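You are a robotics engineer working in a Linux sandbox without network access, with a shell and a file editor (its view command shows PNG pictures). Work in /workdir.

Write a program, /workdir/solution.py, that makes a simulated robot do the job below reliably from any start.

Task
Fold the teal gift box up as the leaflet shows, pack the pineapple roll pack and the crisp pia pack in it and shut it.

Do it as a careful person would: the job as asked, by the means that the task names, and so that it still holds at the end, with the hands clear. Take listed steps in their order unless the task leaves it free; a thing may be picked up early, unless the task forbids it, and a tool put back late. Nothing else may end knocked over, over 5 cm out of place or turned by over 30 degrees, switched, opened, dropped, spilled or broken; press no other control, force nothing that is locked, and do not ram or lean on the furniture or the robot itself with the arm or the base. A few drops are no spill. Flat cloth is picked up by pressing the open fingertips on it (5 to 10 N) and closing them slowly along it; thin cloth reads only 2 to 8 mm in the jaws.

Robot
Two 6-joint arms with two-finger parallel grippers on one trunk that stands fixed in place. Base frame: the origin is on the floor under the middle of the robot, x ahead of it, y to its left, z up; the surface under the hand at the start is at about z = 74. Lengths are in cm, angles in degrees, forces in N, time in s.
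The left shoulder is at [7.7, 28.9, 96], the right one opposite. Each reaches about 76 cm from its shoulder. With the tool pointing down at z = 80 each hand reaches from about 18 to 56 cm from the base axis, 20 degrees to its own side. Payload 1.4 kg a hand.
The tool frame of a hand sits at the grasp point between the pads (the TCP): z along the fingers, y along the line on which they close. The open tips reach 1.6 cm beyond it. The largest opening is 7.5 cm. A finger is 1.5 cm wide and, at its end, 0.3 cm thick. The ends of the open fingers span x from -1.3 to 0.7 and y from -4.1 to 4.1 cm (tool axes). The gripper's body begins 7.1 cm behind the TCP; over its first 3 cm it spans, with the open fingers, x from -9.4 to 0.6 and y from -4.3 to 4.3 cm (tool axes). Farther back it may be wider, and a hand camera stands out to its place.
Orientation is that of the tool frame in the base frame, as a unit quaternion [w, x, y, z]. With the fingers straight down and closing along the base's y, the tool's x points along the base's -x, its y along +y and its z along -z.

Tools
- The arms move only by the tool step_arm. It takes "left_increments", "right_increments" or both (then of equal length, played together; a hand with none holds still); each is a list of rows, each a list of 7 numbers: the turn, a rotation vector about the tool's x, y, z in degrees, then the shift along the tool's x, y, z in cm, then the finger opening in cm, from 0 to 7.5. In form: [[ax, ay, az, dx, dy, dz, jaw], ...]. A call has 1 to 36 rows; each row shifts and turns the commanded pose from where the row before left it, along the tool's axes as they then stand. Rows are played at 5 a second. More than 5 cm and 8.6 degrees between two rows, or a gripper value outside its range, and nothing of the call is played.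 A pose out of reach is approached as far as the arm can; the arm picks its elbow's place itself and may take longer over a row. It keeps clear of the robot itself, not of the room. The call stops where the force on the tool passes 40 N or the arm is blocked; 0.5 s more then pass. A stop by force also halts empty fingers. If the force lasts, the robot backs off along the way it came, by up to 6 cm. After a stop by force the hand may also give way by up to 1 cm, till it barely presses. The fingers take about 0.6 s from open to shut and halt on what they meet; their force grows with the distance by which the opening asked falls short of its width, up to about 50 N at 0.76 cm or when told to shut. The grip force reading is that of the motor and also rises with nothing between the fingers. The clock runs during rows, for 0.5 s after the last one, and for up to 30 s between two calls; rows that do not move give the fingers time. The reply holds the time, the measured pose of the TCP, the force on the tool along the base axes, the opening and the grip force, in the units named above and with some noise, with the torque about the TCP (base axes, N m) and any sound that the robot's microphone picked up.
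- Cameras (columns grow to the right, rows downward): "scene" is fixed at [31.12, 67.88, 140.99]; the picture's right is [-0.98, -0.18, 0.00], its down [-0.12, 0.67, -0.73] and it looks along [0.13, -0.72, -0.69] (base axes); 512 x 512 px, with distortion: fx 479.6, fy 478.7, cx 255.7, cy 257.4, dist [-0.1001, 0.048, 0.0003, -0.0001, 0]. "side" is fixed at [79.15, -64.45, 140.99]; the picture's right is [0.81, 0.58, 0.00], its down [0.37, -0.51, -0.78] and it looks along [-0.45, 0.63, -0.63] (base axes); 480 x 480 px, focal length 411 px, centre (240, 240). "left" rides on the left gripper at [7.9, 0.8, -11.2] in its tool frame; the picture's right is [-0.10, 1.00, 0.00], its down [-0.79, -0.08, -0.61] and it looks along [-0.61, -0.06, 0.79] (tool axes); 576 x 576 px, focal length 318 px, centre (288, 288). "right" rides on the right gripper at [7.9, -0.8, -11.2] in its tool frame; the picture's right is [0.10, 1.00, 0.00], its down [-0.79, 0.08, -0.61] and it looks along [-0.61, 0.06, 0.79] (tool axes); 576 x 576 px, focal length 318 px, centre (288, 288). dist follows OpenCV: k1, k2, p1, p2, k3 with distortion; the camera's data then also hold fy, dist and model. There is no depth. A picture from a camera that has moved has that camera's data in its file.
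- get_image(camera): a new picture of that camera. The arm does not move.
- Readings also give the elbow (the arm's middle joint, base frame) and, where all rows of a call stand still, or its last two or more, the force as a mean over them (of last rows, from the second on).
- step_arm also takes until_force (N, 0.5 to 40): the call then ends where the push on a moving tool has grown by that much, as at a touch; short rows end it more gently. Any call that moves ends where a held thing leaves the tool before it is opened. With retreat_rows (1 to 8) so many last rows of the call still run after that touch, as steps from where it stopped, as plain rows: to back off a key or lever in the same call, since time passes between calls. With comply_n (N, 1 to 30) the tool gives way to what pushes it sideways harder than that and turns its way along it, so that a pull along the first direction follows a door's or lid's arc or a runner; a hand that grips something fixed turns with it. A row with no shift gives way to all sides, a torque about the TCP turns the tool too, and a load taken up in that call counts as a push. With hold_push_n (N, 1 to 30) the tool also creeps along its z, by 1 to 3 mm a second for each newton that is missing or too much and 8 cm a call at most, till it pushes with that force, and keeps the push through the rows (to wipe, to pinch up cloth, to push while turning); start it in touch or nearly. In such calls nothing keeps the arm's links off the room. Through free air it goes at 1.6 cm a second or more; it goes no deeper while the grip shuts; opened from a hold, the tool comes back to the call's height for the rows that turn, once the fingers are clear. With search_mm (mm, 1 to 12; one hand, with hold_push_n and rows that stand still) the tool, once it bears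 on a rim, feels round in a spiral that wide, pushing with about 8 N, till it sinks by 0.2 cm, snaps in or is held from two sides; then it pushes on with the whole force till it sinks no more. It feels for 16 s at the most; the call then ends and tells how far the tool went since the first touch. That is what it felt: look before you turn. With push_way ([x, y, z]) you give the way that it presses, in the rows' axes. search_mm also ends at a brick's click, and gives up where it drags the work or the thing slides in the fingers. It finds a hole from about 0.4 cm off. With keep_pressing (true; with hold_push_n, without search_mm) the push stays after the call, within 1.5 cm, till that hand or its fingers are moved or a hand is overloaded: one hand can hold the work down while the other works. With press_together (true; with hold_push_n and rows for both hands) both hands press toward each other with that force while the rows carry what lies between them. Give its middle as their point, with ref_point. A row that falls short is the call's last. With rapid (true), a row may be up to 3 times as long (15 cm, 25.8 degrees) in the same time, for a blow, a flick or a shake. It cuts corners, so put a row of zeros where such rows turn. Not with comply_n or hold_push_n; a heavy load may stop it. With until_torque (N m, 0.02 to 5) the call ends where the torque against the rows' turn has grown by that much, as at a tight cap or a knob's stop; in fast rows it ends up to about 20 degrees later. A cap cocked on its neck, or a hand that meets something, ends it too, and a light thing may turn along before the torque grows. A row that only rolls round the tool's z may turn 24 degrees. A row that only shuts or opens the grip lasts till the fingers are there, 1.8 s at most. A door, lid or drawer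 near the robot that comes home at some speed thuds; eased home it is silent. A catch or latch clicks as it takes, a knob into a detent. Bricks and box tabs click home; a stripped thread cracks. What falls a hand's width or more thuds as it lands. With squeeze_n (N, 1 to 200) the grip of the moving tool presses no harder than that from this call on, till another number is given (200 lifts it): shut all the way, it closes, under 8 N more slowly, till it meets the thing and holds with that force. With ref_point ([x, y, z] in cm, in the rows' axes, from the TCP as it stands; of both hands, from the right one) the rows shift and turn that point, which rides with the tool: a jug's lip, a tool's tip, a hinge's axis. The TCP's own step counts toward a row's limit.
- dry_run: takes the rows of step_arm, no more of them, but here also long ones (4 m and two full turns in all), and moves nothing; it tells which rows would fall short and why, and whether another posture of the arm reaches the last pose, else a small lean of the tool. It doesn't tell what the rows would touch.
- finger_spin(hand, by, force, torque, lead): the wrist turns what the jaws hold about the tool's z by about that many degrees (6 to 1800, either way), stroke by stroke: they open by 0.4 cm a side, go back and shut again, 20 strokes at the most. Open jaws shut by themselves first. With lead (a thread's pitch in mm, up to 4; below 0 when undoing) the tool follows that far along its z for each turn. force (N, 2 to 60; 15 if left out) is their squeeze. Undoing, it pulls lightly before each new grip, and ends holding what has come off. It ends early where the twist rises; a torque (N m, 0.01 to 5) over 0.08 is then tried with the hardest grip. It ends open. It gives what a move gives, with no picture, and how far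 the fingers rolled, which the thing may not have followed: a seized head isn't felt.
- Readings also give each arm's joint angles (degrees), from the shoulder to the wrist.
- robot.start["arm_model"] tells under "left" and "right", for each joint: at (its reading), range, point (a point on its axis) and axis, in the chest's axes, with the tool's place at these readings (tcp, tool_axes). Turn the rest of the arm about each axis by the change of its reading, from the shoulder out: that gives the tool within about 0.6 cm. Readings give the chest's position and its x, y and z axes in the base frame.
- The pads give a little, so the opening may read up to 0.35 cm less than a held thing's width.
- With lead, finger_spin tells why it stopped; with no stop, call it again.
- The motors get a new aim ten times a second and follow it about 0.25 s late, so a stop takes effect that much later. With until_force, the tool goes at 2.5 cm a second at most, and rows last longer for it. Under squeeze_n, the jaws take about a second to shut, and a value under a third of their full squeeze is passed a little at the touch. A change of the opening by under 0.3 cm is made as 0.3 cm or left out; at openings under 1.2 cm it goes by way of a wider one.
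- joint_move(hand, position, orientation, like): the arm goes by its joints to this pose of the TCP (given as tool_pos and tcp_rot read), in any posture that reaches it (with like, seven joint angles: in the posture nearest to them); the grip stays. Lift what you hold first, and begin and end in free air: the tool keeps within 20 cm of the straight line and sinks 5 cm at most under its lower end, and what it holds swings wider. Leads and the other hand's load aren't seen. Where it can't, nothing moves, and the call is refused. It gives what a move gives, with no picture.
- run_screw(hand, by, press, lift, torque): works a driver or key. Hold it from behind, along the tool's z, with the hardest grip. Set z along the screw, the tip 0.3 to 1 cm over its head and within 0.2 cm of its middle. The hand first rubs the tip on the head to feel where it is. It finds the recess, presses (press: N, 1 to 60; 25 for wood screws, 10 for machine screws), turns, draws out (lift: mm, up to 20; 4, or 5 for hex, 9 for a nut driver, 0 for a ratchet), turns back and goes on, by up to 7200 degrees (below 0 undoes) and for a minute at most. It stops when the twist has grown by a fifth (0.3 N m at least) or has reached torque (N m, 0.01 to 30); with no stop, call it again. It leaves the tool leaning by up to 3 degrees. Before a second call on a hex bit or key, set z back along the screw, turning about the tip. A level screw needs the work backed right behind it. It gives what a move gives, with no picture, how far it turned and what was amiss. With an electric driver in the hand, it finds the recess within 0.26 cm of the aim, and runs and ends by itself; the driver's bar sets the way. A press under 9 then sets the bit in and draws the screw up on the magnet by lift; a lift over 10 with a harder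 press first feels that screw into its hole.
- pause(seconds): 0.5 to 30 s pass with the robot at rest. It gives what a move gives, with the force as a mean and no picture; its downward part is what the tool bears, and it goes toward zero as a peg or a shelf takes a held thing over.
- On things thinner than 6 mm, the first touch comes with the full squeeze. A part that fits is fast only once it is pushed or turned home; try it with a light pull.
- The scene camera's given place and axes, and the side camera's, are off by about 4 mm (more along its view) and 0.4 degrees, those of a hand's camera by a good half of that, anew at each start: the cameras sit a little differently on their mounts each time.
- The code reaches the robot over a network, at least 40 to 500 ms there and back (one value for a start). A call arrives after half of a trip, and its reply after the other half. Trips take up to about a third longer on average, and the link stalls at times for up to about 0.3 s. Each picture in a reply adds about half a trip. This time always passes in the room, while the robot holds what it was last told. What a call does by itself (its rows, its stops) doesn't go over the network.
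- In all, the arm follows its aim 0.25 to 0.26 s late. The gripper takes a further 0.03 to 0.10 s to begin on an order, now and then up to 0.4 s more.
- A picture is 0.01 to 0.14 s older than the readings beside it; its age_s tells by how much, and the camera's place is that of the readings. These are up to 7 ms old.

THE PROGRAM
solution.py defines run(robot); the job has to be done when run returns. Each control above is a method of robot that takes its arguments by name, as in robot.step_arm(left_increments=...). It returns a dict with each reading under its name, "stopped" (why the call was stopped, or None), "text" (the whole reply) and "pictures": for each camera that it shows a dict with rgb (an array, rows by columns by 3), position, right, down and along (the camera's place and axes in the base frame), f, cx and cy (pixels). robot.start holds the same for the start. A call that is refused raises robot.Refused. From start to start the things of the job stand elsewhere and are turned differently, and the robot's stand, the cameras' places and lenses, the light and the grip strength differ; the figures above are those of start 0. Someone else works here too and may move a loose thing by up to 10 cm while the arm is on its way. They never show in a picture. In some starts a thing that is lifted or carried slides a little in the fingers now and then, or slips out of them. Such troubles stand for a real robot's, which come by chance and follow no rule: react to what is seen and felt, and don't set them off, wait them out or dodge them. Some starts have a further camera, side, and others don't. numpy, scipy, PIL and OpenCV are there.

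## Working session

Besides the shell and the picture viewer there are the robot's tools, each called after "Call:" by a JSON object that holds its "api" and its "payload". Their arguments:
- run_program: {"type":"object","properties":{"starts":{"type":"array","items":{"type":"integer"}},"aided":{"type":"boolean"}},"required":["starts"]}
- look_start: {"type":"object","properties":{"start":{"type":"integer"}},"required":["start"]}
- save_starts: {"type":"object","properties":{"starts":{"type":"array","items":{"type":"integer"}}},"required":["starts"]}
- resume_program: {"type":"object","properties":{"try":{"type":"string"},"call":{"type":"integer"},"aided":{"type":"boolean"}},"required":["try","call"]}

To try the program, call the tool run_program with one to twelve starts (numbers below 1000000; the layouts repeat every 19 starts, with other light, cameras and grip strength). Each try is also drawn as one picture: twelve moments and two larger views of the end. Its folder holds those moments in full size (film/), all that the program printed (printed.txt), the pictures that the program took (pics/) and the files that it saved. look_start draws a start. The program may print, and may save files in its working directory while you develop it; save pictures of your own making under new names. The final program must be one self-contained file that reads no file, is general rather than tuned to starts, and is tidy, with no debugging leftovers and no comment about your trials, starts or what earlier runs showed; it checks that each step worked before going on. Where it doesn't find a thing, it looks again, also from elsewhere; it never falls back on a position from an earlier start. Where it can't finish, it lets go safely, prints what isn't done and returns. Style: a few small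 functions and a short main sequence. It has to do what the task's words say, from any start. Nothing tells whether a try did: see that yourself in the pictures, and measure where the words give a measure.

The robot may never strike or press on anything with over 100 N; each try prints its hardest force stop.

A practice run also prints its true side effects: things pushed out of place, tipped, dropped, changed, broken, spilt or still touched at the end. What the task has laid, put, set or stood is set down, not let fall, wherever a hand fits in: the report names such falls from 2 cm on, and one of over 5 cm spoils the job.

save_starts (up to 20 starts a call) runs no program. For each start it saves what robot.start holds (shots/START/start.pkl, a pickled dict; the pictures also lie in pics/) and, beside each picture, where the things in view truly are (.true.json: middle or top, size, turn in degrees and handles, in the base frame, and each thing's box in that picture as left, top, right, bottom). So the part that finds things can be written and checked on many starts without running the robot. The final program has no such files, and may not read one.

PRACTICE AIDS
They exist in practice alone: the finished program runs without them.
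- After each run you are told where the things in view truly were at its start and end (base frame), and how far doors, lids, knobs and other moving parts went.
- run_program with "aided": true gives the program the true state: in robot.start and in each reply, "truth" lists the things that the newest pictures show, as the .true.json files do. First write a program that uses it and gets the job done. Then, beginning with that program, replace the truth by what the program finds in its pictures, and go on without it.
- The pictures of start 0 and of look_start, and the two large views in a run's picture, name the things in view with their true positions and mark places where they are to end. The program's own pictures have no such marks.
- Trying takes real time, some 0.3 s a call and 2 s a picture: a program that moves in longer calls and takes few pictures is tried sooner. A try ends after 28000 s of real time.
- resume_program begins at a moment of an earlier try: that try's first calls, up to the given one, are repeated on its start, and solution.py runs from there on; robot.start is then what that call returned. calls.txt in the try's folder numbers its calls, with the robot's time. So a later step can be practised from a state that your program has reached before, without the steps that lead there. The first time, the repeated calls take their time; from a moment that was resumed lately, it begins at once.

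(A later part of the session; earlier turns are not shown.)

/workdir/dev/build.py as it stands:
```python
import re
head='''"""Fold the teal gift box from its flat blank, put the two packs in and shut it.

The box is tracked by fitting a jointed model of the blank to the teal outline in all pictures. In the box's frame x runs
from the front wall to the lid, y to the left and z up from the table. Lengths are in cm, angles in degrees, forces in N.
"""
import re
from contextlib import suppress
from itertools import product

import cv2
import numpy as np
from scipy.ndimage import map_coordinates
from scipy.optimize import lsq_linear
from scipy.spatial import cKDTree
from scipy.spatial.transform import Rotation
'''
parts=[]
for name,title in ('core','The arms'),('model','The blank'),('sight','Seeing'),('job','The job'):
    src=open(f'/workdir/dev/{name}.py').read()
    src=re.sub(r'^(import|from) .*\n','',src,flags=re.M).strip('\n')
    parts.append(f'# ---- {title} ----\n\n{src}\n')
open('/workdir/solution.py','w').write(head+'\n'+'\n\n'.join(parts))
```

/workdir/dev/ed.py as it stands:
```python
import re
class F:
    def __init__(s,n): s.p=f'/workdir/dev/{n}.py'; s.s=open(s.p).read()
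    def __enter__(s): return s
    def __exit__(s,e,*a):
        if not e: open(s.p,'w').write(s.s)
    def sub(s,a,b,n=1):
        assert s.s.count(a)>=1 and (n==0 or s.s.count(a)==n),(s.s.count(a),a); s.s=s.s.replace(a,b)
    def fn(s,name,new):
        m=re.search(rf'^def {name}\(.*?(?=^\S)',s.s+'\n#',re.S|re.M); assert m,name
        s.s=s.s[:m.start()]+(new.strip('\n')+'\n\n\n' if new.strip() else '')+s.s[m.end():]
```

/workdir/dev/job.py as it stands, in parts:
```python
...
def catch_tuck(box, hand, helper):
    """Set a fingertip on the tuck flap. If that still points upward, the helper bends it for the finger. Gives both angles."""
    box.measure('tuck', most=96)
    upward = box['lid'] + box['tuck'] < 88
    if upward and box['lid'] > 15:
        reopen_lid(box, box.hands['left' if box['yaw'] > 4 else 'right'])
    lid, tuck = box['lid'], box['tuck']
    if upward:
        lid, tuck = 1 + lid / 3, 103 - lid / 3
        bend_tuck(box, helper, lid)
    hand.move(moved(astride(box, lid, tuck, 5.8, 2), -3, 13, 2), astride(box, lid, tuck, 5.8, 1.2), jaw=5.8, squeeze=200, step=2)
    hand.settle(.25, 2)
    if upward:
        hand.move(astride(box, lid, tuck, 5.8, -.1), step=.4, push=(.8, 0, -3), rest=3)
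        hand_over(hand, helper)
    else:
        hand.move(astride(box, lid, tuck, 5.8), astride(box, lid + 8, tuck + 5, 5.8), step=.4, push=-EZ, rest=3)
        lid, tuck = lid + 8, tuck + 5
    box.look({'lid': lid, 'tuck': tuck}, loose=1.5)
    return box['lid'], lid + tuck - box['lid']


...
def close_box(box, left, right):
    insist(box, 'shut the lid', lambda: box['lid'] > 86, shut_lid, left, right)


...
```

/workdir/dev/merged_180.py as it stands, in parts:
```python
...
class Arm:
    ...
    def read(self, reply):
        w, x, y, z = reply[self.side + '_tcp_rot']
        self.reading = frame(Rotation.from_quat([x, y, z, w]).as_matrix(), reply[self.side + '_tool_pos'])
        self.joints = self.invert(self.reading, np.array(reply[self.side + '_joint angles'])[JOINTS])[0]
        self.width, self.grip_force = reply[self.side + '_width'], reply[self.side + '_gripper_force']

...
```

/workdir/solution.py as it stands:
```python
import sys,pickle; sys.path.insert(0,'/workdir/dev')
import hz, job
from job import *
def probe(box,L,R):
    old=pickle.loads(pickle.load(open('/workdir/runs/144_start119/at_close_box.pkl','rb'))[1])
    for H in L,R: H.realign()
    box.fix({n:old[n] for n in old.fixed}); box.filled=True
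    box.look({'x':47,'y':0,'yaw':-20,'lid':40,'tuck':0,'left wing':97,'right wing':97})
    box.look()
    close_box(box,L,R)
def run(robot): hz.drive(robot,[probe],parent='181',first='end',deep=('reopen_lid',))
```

```bash
cd /workdir && cp dev/merged_180.py solution.py; grep '^#\|^==\|^!' runs/182_start201/log.txt | cut -c1-140; echo; sed -n '/reopen_lid/,$p' runs/182_start201/log.txt | head -75 | cut -c1-200
```

```text
== probe after call 170 t=0
#173 probe:8 [46.1  0.5  9.5] d[ 0.4 -0.1 -0.5] q0.61 RT=81/86 RI=98/93 lid=41. LW=98. RW=93?/98
#177 probe:9 [46.   0.5  9.9] d[ 0.3 -0.1 -0.1] q0.78 RT=81/86 RI=98/93 lid=41. LW=98. RW=93/98
#181 close_box>shut_lid:757 [46.1  0.5  9.9] d[ 0.4 -0.1 -0.1] q0.79 RT=81/86 RI=98/93 lid=41. LW=98. RW=93/98
#185 close_box>shut_lid:758 [46.1  0.5  9.9] d[ 0.4 -0.1 -0.1] q0.77 RT=81/86 RI=98/93 lid=41. LW=98. RW=93/98
#204 catch_tuck>reopen_lid:691 [46.   0.5  9.8] d[ 0.3 -0.1 -0.2] q0.83 RT=81/86 RI=98/93 lid=41. LW=98. RW=92/98 purchase 12.9
#280 catch_tuck>reopen_lid:705 [43.7  0.3 -0.3] d[ 0.5 -0.  -0.3] q0.78 RT=81/86 RI=98/93 LW=99. RW=93/98 purchase 19.6
#289 bend_tuck>hold_tuck:578 [43.8  0.3 -0.2] d[ 0.5 -0.1 -0.2] q0.83 RT=81/86 RI=98/93 LW=99. RW=94/98 purchase 19.5
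#303 guide_tuck>catch_tuck:726 [48.6 -1.4  3.6] d[ 0.4 -0.1 -0.4] q0.76 RT=81/86 RI=98/93 lid=36. LW=99. RW=94/98 tk=110/46 purchase 1.7
#309 steady>back_up:650 [48.1 -1.5  2.8] d[ 0.5 -0.   0.8] q0.86 RT=81/86 RI=98/93 lid=36. LW=99. RW=94/98 tk=110/44
#318 shut_lid>guide_tuck:746 [47.8 -1.6  3.5] d[0.4 0.  0.5] q0.85 RT=81/86 lid=64. LW=99. RW=94/98 tk=39. purchase 1.6
#328 probe>close_box:776 [46.1 -1.2  6.9] d[ 0.4 -0.  -0.1] q0.77 RT=81/86 RI=98/93 lid=38. LW=100. RW=95?/98 tk=18/39
#332 close_box>shut_lid:757 [46.1 -1.2  7. ] d[ 0.4 -0.   0. ] q0.80 RT=81/86 RI=98/93 lid=39/36 LW=100. RW=95/98 tk=18/39
#336 close_box>shut_lid:758 [46.1 -1.2  7.1] d[0.4 0.  0.1] q0.81 RT=81/86 RI=98/93 lid=38/36 LW=100. RW=95/98 tk=38.
#350 catch_tuck>reopen_lid:691 [46.1 -1.1  6.7] d[ 0.4  0.1 -0.3] q0.87 RT=81/86 RI=98/93 lid=38. LW=100. RW=95. tk=38. purchase 14.1
#426 catch_tuck>reopen_lid:705 [43.6 -0.1 -0.3] d[ 0.5 -0.1 -0.3] q0.80 RT=81/86 RI=98/93 lid=4. LW=100. RW=95. tk=13. purchase 19.5
#434 bend_tuck>hold_tuck:578 [43.7 -0.   0.1] d[ 0.5 -0.   0.1] q0.84 RT=81/86 RI=98/93 LW=100. RW=96. tk=14. purchase 19.5
#448 guide_tuck>catch_tuck:726 [44.8  0.1  4.7] d[ 0.6  0.  -0.3] q0.82 RT=81/86 RI=98/93 lid=16. LW=101. RW=96. tk=85. purchase 2.0
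#456 steady>hold_front:638 [44.7  0.1  4.2] d[ 0.3 -0.1 -0.8] q0.87 RT=81/86 RI=98/93 lid=23. LW=100. RW=96. tk=85/58
#464 shut_lid>guide_tuck:746 [44.2  0.7 15.1] d[ 0.4 -0.1  0.1] q0.85 RT=81/86 RI=98/93 lid=40. LW=100. RW=96. tk=50/47 purchase 1.9
#474 probe>close_box:776 [44.   1.3 21.6] d[ 0.5 -0.1  0.6] q0.84 RT=81/86 RI=98/93 lid=15/12 LW=102. RW=96?. tk=50.
#478 close_box>shut_lid:757 [44.   1.3 21.6] d[ 0.5 -0.1  0.6] q0.83 RT=81/86 RI=98/93 lid=15/12 LW=102/99 RW=96. tk=50.
#482 close_box>shut_lid:758 [44.   1.3 21.7] d[ 0.5 -0.1  0.7] q0.84 RT=81/86 RI=98/93 lid=15/12 LW=102/99 RW=96. tk=50.
#490 bend_tuck>hold_tuck:578 [44.   1.4 21.6] d[ 0.5 -0.   0.6] q0.83 RT=81/86 RI=98/93 lid=14/11 LW=102/99 RW=96. tk=51/54 purchase 9.6
#504 guide_tuck>catch_tuck:726 [45.1  1.9 25.2] d[ 0.6 -0.1  0.2] q0.74 RT=81/86 RI=98/93 lid=29. LW=102. RW=96. tk=57. purchase 0.7
#512 steady>hold_front:638 [45.   2.  24.7] d[ 0.5 -0.  -0.3] q0.81 RT=81/86 RI=98/93 lid=29. LW=101. RW=96. tk=57.
#520 shut_lid>guide_tuck:746 [44.9  2.  25.6] d[ 0.3 -0.  -0.4] q0.84 RT=81/86 RI=98/93 lid=43. LW=101. RW=96. tk=57/50 purchase 1.8
#530 probe>close_box:776 [43.5  2.6 36.8] d[ 0.5 -0.  -0.2] q0.80 RT=81/86 lid=16/13 LW=101. RW=97?. tk=51.
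#534 close_box>shut_lid:757 [43.5  2.6 36.9] d[ 0.5 -0.  -0.1] q0.81 RT=81/86 lid=16/13 LW=101. RW=97. tk=51.
#538 close_box>shut_lid:758 [43.5  2.6 36.9] d[ 0.5 -0.  -0.1] q0.80 RT=81/86 lid=16/13 LW=101. RW=97. tk=51.
#562 catch_tuck>reopen_lid:691 [43.4  2.6 37.1] d[0.4 0.  0.1] q0.84 RT=81/86 lid=16/13 LW=102. RW=97. tk=50. purchase 5.5
#638 catch_tuck>reopen_lid:705 [43.4  0.4  0.9] d[ 0.5 -0.1 -0.1] q0.84 RT=81/86 RI=98/93 LW=101. RW=97. tk=20. purchase 18.9
#646 bend_tuck>hold_tuck:578 [43.5  0.4  1.2] d[ 0.6 -0.1  0.2] q0.84 RT=81/86 RI=98/93 LW=101. RW=98. tk=22. purchase 19.1
#660 guide_tuck>catch_tuck:726 [44.4  0.4  5.7] d[ 0.5 -0.1 -0.3] q0.84 RT=81/86 RI=98/93 lid=12. LW=101. RW=98. tk=95. purchase 2.7
#668 steady>hold_front:638 [44.6  0.6  5.2] d[ 0.4  0.1 -0.8] q0.89 RT=81/86 RI=98/93 lid=12. LW=101. RW=98. tk=95.
#675 shut_lid>guide_tuck:746 [45.7  0.7  2.9] d[ 0.3 -0.  -0.1] q0.91 RT=81/86 RI=98/93 lid=29. LW=100. RW=98. tk=103. purchase 3.0
#683 steady>back_up:650 [46.3  1.  -5.4] d[0.4 0.  0.6] q0.91 RT=81/86 RI=98/93 lid=28/25 LW=100. RW=98. tk=102.
#689 shut_lid>guide_tuck:746 [46.3  1.1 -6.6] d[ 0.5 -0.   0.4] q0.93 RT=81/86 RI=98/93 lid=35. LW=100. RW=98. tk=114. purchase 3.7
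#694 shut_lid>guide_tuck:746 [46.1  1.2 -7.5] d[0.3 0.1 0.5] q0.89 RT=81/86 RI=98/93 lid=53/49 LW=100. RW=98. tk=115. purchase 3.9
#700 shut_lid>guide_tuck:746 [46.1  1.3 -8. ] d[0.3 0.2 0. ] q0.86 RT=81/86 lid=70/66 LW=100. RW=98. tk=115?. purchase 3.5
#706 close_box>shut_lid:764 [46.   1.5 -9.8] d[0.4 0.1 0.2] q0.83 RT=81/86 lid=74. LW=100. RW=98. tk=95?/101
#716 close_box>shut_lid:772 [45.8  1.4 -9.7] d[0.4 0.  0.3] q0.64 RT=81/86 RI=98/93 lid=108/91 LW=100. RW=98. tk=90?.
== end after call 719 t=1824.2

  189 1179.8 catch_tuck>reopen_lid:688 R at [-4.5 -8.   7.5] err [0.1 0.  0.2] w 0.00/34.9 F [ 0. -1.  2.] gap 1.2
      true [45.7  0.6 10.   0. ] F=89 B=91 LFe=90 LO=90 LT=79 LI=100 RO=90 RT=86 RI=93 lid=40 LW=100 RW=98 tk=-2
  194 1181.8 catch_tuck>reopen_lid:689 R at [-4.7 -8.   7.3] err [-0.1 -0.  -0. ] w 0.00/35.1 F [-4. -2. -0.] gap 0.5
      true [45.7  0.6 10.   0. ] 
  199 1184.8 catch_tuck>reopen_lid:690 R at [-4.7 -8.2  6. ] err [ 0.  -0.4 -0.2] w 0.00/35.2 F [ 1. -2.  8.] gap 3.1
      true [45.7  0.6 10.   0. ] 
#204 catch_tuck>reopen_lid:691 [46.   0.5  9.8] d[ 0.3 -0.1 -0.2] q0.83 RT=81/86 RI=98/93 lid=41. LW=98. RW=92/98 purchase 12.9
  208 1190.2 catch_tuck>reopen_lid:692 L at [-2.9 10.9 16.5] err [-0.1 -0.1 -0. ] w 5.99/0.1 F [-2.  2.  1.] gap 0.8
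      true [45.7  0.6 10.   0. ] RFe=90
  213 1193.0 catch_tuck>reopen_lid:693 L at [-2.9  4.6 16.4] err [-0.1 -0.  -0.1] w 5.99/0.1 F [-2.  2.  0.] gap 0.8
      true [45.7  0.6 10.   0. ] 
  218 1195.7 reopen_lid>clamp:67 L at [-2.8  4.5 16.4] err [-0.  -0.1 -0.1] w 0.21/49.6 F [-3.  4.  2.] gap 0.8
      true [45.7  0.6 10.   0. ] lid=38 tk=2
  223 1204.0 catch_tuck>reopen_lid:696 L at [ 8.2  4.8 19.6] err [-2.8 -0.2  1. ] w 0.21/49.3 F [-6.  0. -0.] gap 0.7
      true [45.9  0.8  9.   0. ] B=89 lid=-7 tk=8
  228 1206.5 catch_tuck>reopen_lid:696 L at [10.3  4.8 19. ] err [-0.7  0.1  0.4] w 0.21/50.5 F [-8.  1. -1.] gap 1.0
      true [46.   0.7  9.   0. ] lid=-18 tk=18
  233 1208.5 catch_tuck>reopen_lid:697 L at [10.7  4.4 18.9] err [-0.3 -0.2  0.3] w 0.23/50.4 F [-3.  2.  1.] gap 1.5
      true [46.1  0.7  8.   0. ] lid=-20 tk=21
  239 1222.3 catch_tuck>reopen_lid:699 L at [ 6.2  4.6 19.7] err [ 0.1 -0.   0. ] w 0.23/49.7 F [4. 2. 1.] gap 0.5
      true [46.   0.7  8.   0. ] LBe=90 lid=0 tk=0
  244 1225.1 catch_tuck>reopen_lid:700 R at [ -4.5 -15.3  10.7] err [ 0.1 -0.2 -0.3] w 0.00/35.4 F [-1. -1. -2.] gap 1.5
      true [46.   0.5  9.   0. ] 
  249 1228.7 reopen_lid>withdraw:59 R at [-16.4 -23.   23.1] err [-0.2  0.1  0.1] w 7.50/0.0 F [ 2. -1.  0.] gap 0.7
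      true [46.   0.5  9.   0. ] 
  254 1231.9 catch_tuck>reopen_lid:702 L at [ 3.5  3.5 19.9] err [0.3 0.  0.2] w 0.21/50.2 F [-5.  0. -2.] gap 0.6
      true [43.3  0.4  0.   1. ] lid=3 tk=-2
  259 1233.9 catch_tuck>reopen_lid:703 L at [ 3.4  3.5 19.9] err [0.2 0.  0.2] w 0.21/49.9 F [-4.  0.  0.] gap 0.8
      true [43.3  0.4  0.   1. ] 
  264 1236.0 reopen_lid>let_slip:399 L at [ 3.4  3.5 19.9] err [0.2 0.  0.2] w 0.21/50.2 F [-4.  1. -1.] gap 0.7
      true [43.2  0.4  0.   1. ] 
  269 1238.8 reopen_lid>let_slip:400 L at [ 3.1  3.4 19.9] err [-0.1 -0.1  0.2] w 4.46/0.0 F [-4.  0. -0.] gap 0.5
      true [43.2  0.3  0.   0. ] 
  274 1241.2 reopen_lid>let_slip:401 L at [ 3.3 12.4 19.8] err [ 0.   0.4 -0.9] w 4.46/0.1 F [-3. -0. -1.] gap 1.0
      true [43.2  0.3  0.   0. ] 
  279 1244.8 let_slip>withdraw:59 L at [-7.7 26.  23.1] err [ 0.  -0.1  0.1] w 7.47/0.0 F [ 3. -0.  2.] gap 0.9
#280 catch_tuck>reopen_lid:705 [43.7  0.3 -0.3] d[ 0.5 -0.  -0.3] q0.78 RT=81/86 RI=98/93 LW=99. RW=93/98 purchase 19.6
  284 1249.4 bend_tuck>hold_tuck:572 R at [  5.2 -10.8  20.5] err [-0. -0.  0.] w 3.42/0.0 F [0. 0. 2.] gap 0.9
  285 1251.6 bend_tuck>hold_tuck:574 R at [ 5.3 -4.7 20.2] err [ 0.   0.1 -0.3] w 3.42/0.1 F [ 3. -2.  1.] gap 0.7
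  286 1252.7 bend_tuck>hold_tuck:575 R at [ 5.3 -4.9 20.1] err [ 0.  -0.1 -0.4] w 3.42/0.1 F [ 4.  1. -1.] gap 1.2
  287 1254.4 hold_tuck>clamp:67 R at [ 5.3 -4.9 20.1] err [ 0.  -0.1 -0.4] w 0.21/49.9 F [ 5. -0. -0.] gap 1.2
  288 1256.0 bend_tuck>hold_tuck:577 R at [ 5.3 -4.9 20. ] err [ 0.  -0.1 -0.4] w 0.21/49.8 F [ 4. -0.  4.] gap 2.0
#289 bend_tuck>hold_tuck:578 [43.8  0.3 -0.2] d[ 0.5 -0.1 -0.2] q0.83 RT=81/86 RI=98/93 LW=99. RW=94/98 purchase 19.5
  293 1262.7 catch_tuck>bend_tuck:612 R at [ 2.1 -4.3 16.3] err [-0.8  0.5 -0.5] w 0.23/49.2 F [-2.  1.  4.] gap 1.5
  294 1263.8 catch_tuck>bend_tuck:613 R at [ 2.6 -4.7 16.5] err [-0.2  0.1 -0.4] w 0.23/49.8 F [-2.  1. -1.] gap 1.5
  296 1273.3 guide_tuck>catch_tuck:718 L at [ 4.6  1.8 18.1] err [-0.  -0.2  0.4] w 5.78/0.1 F [-6.  1. -1.] gap 0.8
  297 1274.4 guide_tuck>catch_tuck:719 L at [ 4.8  2.1 17.7] err [ 0.2  0.1 -0.1] w 5.78/0.0 F [-4.  0. -0.] gap 1.2
  298 1275.5 guide_tuck>catch_tuck:719 L at [ 4.6  2.  17.5] err [-0.  -0.  -0.3] w 5.78/0.0 F [ 6. -1.  1.] gap 0.5
  299 1277.5 guide_tuck>catch_tuck:721 L at [ 5.   2.5 15.9] err [ 0.1  0.5 -0.6] w 5.78/0.1 F [-0. -0.  3.] gap 2.1
  300 1279.2 catch_tuck>hand_over:673 L at [ 5.2  2.6 15.9] err [0.2 0.  0. ] w 5.78/0.1 F [ 3. -1.  3.] gap 1.1 R at [ 2.7 -5.  16.3] err [-0.1 -0.2 -0.5] w 1.71/0.0 F [ 1.  0. -3.] gap 0.7
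  301 1281.7 catch_tuck>hand_over:674 R at [ 1.7 -9.8 16.7] err [-0.1 -0.  -0.3] w 1.71/0.1 F [ 2.  1. -4.] gap 0.6
  302 1287.2 hand_over>withdraw:59 R at [ -9.7 -25.4  22.9] err [-0.  -0.1 -0.1] w 7.50/0.0 F [-3.  1. -2.] gap 0.4
#303 guide_tuck>catch_tuck:726 [48.6 -1.4  3.6] d[ 0.4 -0.1 -0.4] q0.76 RT=81/86 RI=98/93 lid=36. LW=99. RW=94/98 tk=110/46 purchase 1.7
  307 1292.9 steady>back_up:647 R at [ 8.1 -0.9  3.7] err [-0.1  0.3  0.4] w 0.00/34.3 F [-6. -2.  2.] gap 0.8
  308 1295.8 steady>back_up:648 R at [ 6.6 -1.3  3.1] err [ 0.3 -0.1 -0.2] w 0.00/34.0 F [ 9.  1. -0.] gap 1.0
#309 steady>back_up:650 [48.1 -1.5  2.8] d[ 0.5 -0.   0.8] q0.86 RT=81/86 RI=98/93 lid=36. LW=99. RW=94/98 tk=110/44
  313 1304.5 shut_lid>guide_tuck:741 L at [-1.2  4.8 11.8] err [0.1 0.5 0.2] w 4.98/0.0 F [ 2. -1.  2.] gap 1.1
  314 1306.5 shut_lid>guide_tuck:741 L at [-0.8  4.7 11.5] err [ 0.6  0.4 -0.1] w 4.37/0.1 F [-1.  1.  3.] gap 1.9
  315 1307.6 shut_lid>guide_tuck:743 L at [-1.   4.7 11.4] err [ 0.4  0.3 -0.2] w 4.35/0.1 F [ 4. -1. -0.] gap 1.3
  316 1308.7 shut_lid>guide_tuck:743 L at [-1.1  4.6 11.5] err [ 0.3  0.3 -0.1] w 4.35/0.0 F [ 1. -0. -1.] gap 1.1
#318 shut_lid>guide_tuck:746 [47.8 -1.6  3.5] d[0.4 0.  0.5] q0.85 RT=81/86 lid=64. LW=99. RW=94/98 tk=39. purchase 1.6
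  322 1327.2 close_box>back_off:78 L at [-0.7  4.7 11.5] err [ 0.  0. -0.] w 5.85/0.1 F [ 1.  0. -1.] gap 0.2
  323 1328.8 close_box>back_off:78 L at [-1.2  7.9 16.1] err [0.1 0.1 0.2] w 7.35/0.0 F [-2. -0. -1.] gap 1.2
  324 1331.7 back_off>withdraw:59 L at [-12.4  27.5  23.1] err [-0.3  0.1  0.1] w 7.35/0.1 F [-0. -0. -2.] gap 1.0
  325 1333.2 close_box>back_off:78 R at [ 7.3 -1.2  2.8] err [ 0.  -0.1 -0.1] w 1.50/0.1 F [-0.  0. -0.] gap 0.4
  326 1334.8 close_box>back_off:78 R at [ 7.6 -4.6  7.4] err [ 0.4 -0.4 -0.1] w 3.00/0.1 F [ 0.  1. -2.] gap 1.7
  327 1338.1 back_off>withdraw:59 R at [-15.3 -22.7  23.1] err [-0.1 -0.1  0.1] w 7.49/0.1 F [ 2. -1.  2.] gap 0.6
#328 probe>close_box:776 [46.1 -1.2  6.9] d[ 0.4 -0.  -0.1] q0.77 RT=81/86 RI=98/93 lid=38. LW=100. RW=95?/98 tk=18/39
#332 close_box>shut_lid:757 [46.1 -1.2  7. ] d[ 0.4 -0.   0. ] q0.80 RT=81/86 RI=98/93 lid=39/36 LW=100. RW=95/98 tk=18/39
#336 close_box>shut_lid:758 [46.1 -1.2  7.1] d[0.4 0.  0.1] q0.81 RT=81/86 RI=98/93 lid=38/36 LW=100. RW=95/98 tk=38.
  340 1345.2 catch_tuck>reopen_lid:688 R at [-4.7 -8.   7.4] err [-0.1 -0.   0.1] w 0.00/39.2 F [-1. -1.  2.] gap 1.1
      true [45.7 -1.2  7.   0. ] B=91 lid=36 tk=39
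  345 1348.2 catch_tuck>reopen_lid:690 R at [-4.8 -8.3  6. ] err [-0.1 -0.5 -0.2] w 0.00/38.6 F [-1. -2.  8.] gap 2.9
      true [45.7 -1.2  7.   0. ] 
#350 catch_tuck>reopen_lid:691 [46.1 -1.1  6.7] d[ 0.4  0.1 -0.3] q0.87 RT=81/86 RI=98/93 lid=38. LW=100. RW=95. tk=38. purchase 14.1
```

```bash
cd /workdir && cat > /tmp/e.py <<'E'
import sys; sys.path.insert(0,'/workdir/dev')
from ed import *
with F('job') as f:
    f.sub("if upward and box['lid'] > 15:","if upward and max(box['lid'], abs(box['yaw'])) > 15:")
    f.sub("shut_lid, left, right)","shut_lid, left, right, tries=5)")
E
python3 /tmp/e.py && dev/py dev/build.py && cp solution.py dev/merged_183.py && cp dev/job.py dev/job_183.py && diff dev/merged_180.py solution.py; python3 -c "import ast;ast.parse(open('solution.py').read());print('ok')"; grep -n "open(\|pickle\|sys\.\|#" solution.py
```

```text
1385a1386,1415
> def reopen_lid(box, hand):
>     """Stand a sunken lid up again while the other hand presses on a side wall, and set the box straight by it."""
>     def at(pose, lid, tuck, y=4.6):
>         grip = panel_pose('lid', {'back': 89.6, 'lid': np.clip(lid + tuck, 0, 42)}) @ pinch(hand, 1, 0, 65)
>         return pose @ hand_at(lid_point('tuck', 25.4, lid, tuck, 0, hand.sign * y), grip[:3, :3])
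> 
>     def hold(y, z):
>         return box.pose @ sided(helper, (-4.6, y, z), -90, 48)
> 
>     helper = hand.other
>     helper.move(hold(15, 11), hold(8, 7.3), jaw=0, squeeze=200)
>     helper.settle(.2, 2)
>     helper.move(hold(7.8, 6.2), push=-5 * EZ, step=.3, rest=3)
>     box.look()
>     hand.move(*[at(box.pose, box['lid'], box['tuck'], y) for y in (16, 11)], jaw=6, squeeze=200)
>     hand.move(at(box.pose, box['lid'], box['tuck']), step=1.5)
>     hand.settle(.3, 1)
>     clamp(hand, 'tuck flap', 50)
>     hand.move(*[at(box.pose, lid, max(-lid, 0)) for lid in np.linspace(box['lid'], -25, 8)], step=.7)
>     hand.settle(.3, 1)
>     box.robot.pause(seconds=10)
>     hand.move(at(box.pose, -12, 12), at(box.pose, 0, 0), step=1)
>     helper.move(hold(8, 7.3), hold(15, 11))
>     withdraw(helper)
>     hand.move(at(place(42.5, 0, 0), 0, 0), step=.7, swing=3)
>     hand.settle(.3, 1)
>     let_slip(box, hand)
>     box.look(dict(x=42.5, y=0, yaw=0, lid=0, tuck=0))
> 
> 
1388a1419,1421
>     upward = box['lid'] + box['tuck'] < 88
>     if upward and max(box['lid'], abs(box['yaw'])) > 15:
>         reopen_lid(box, box.hands['left' if box['yaw'] > 4 else 'right'])
1390d1422
<     upward = lid + tuck < 88
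1452c1484
<     insist(box, 'shut the lid', lambda: box['lid'] > 86, shut_lid, left, right)
---
>     insist(box, 'shut the lid', lambda: box['lid'] > 86, shut_lid, left, right, tries=5)
ok
17:# ---- The arms ----
26:BULK = np.array([(7.9, 0, -11.2, 19.4), (0, 0, 0, 20.8)]  # points of the hand, each with the least x that clears the trunk
291:# ---- The blank ----
334:# ---- Seeing ----
339:PACK_MOVES = [(0, 0, 12), (.5, 0, 0), (0, .5, 0), (0, .55, 12), (0, -.55, 12)]  # along, across, turn
709:# ---- The job ----
717:EAR_WAYS = {  # x, y, z, heading, pitch, lean
722:SIDE_RISE = [  # y, z, lean, opening, inward force, upward force
730:WING_WAY = [  # x, y, heading, lean
```

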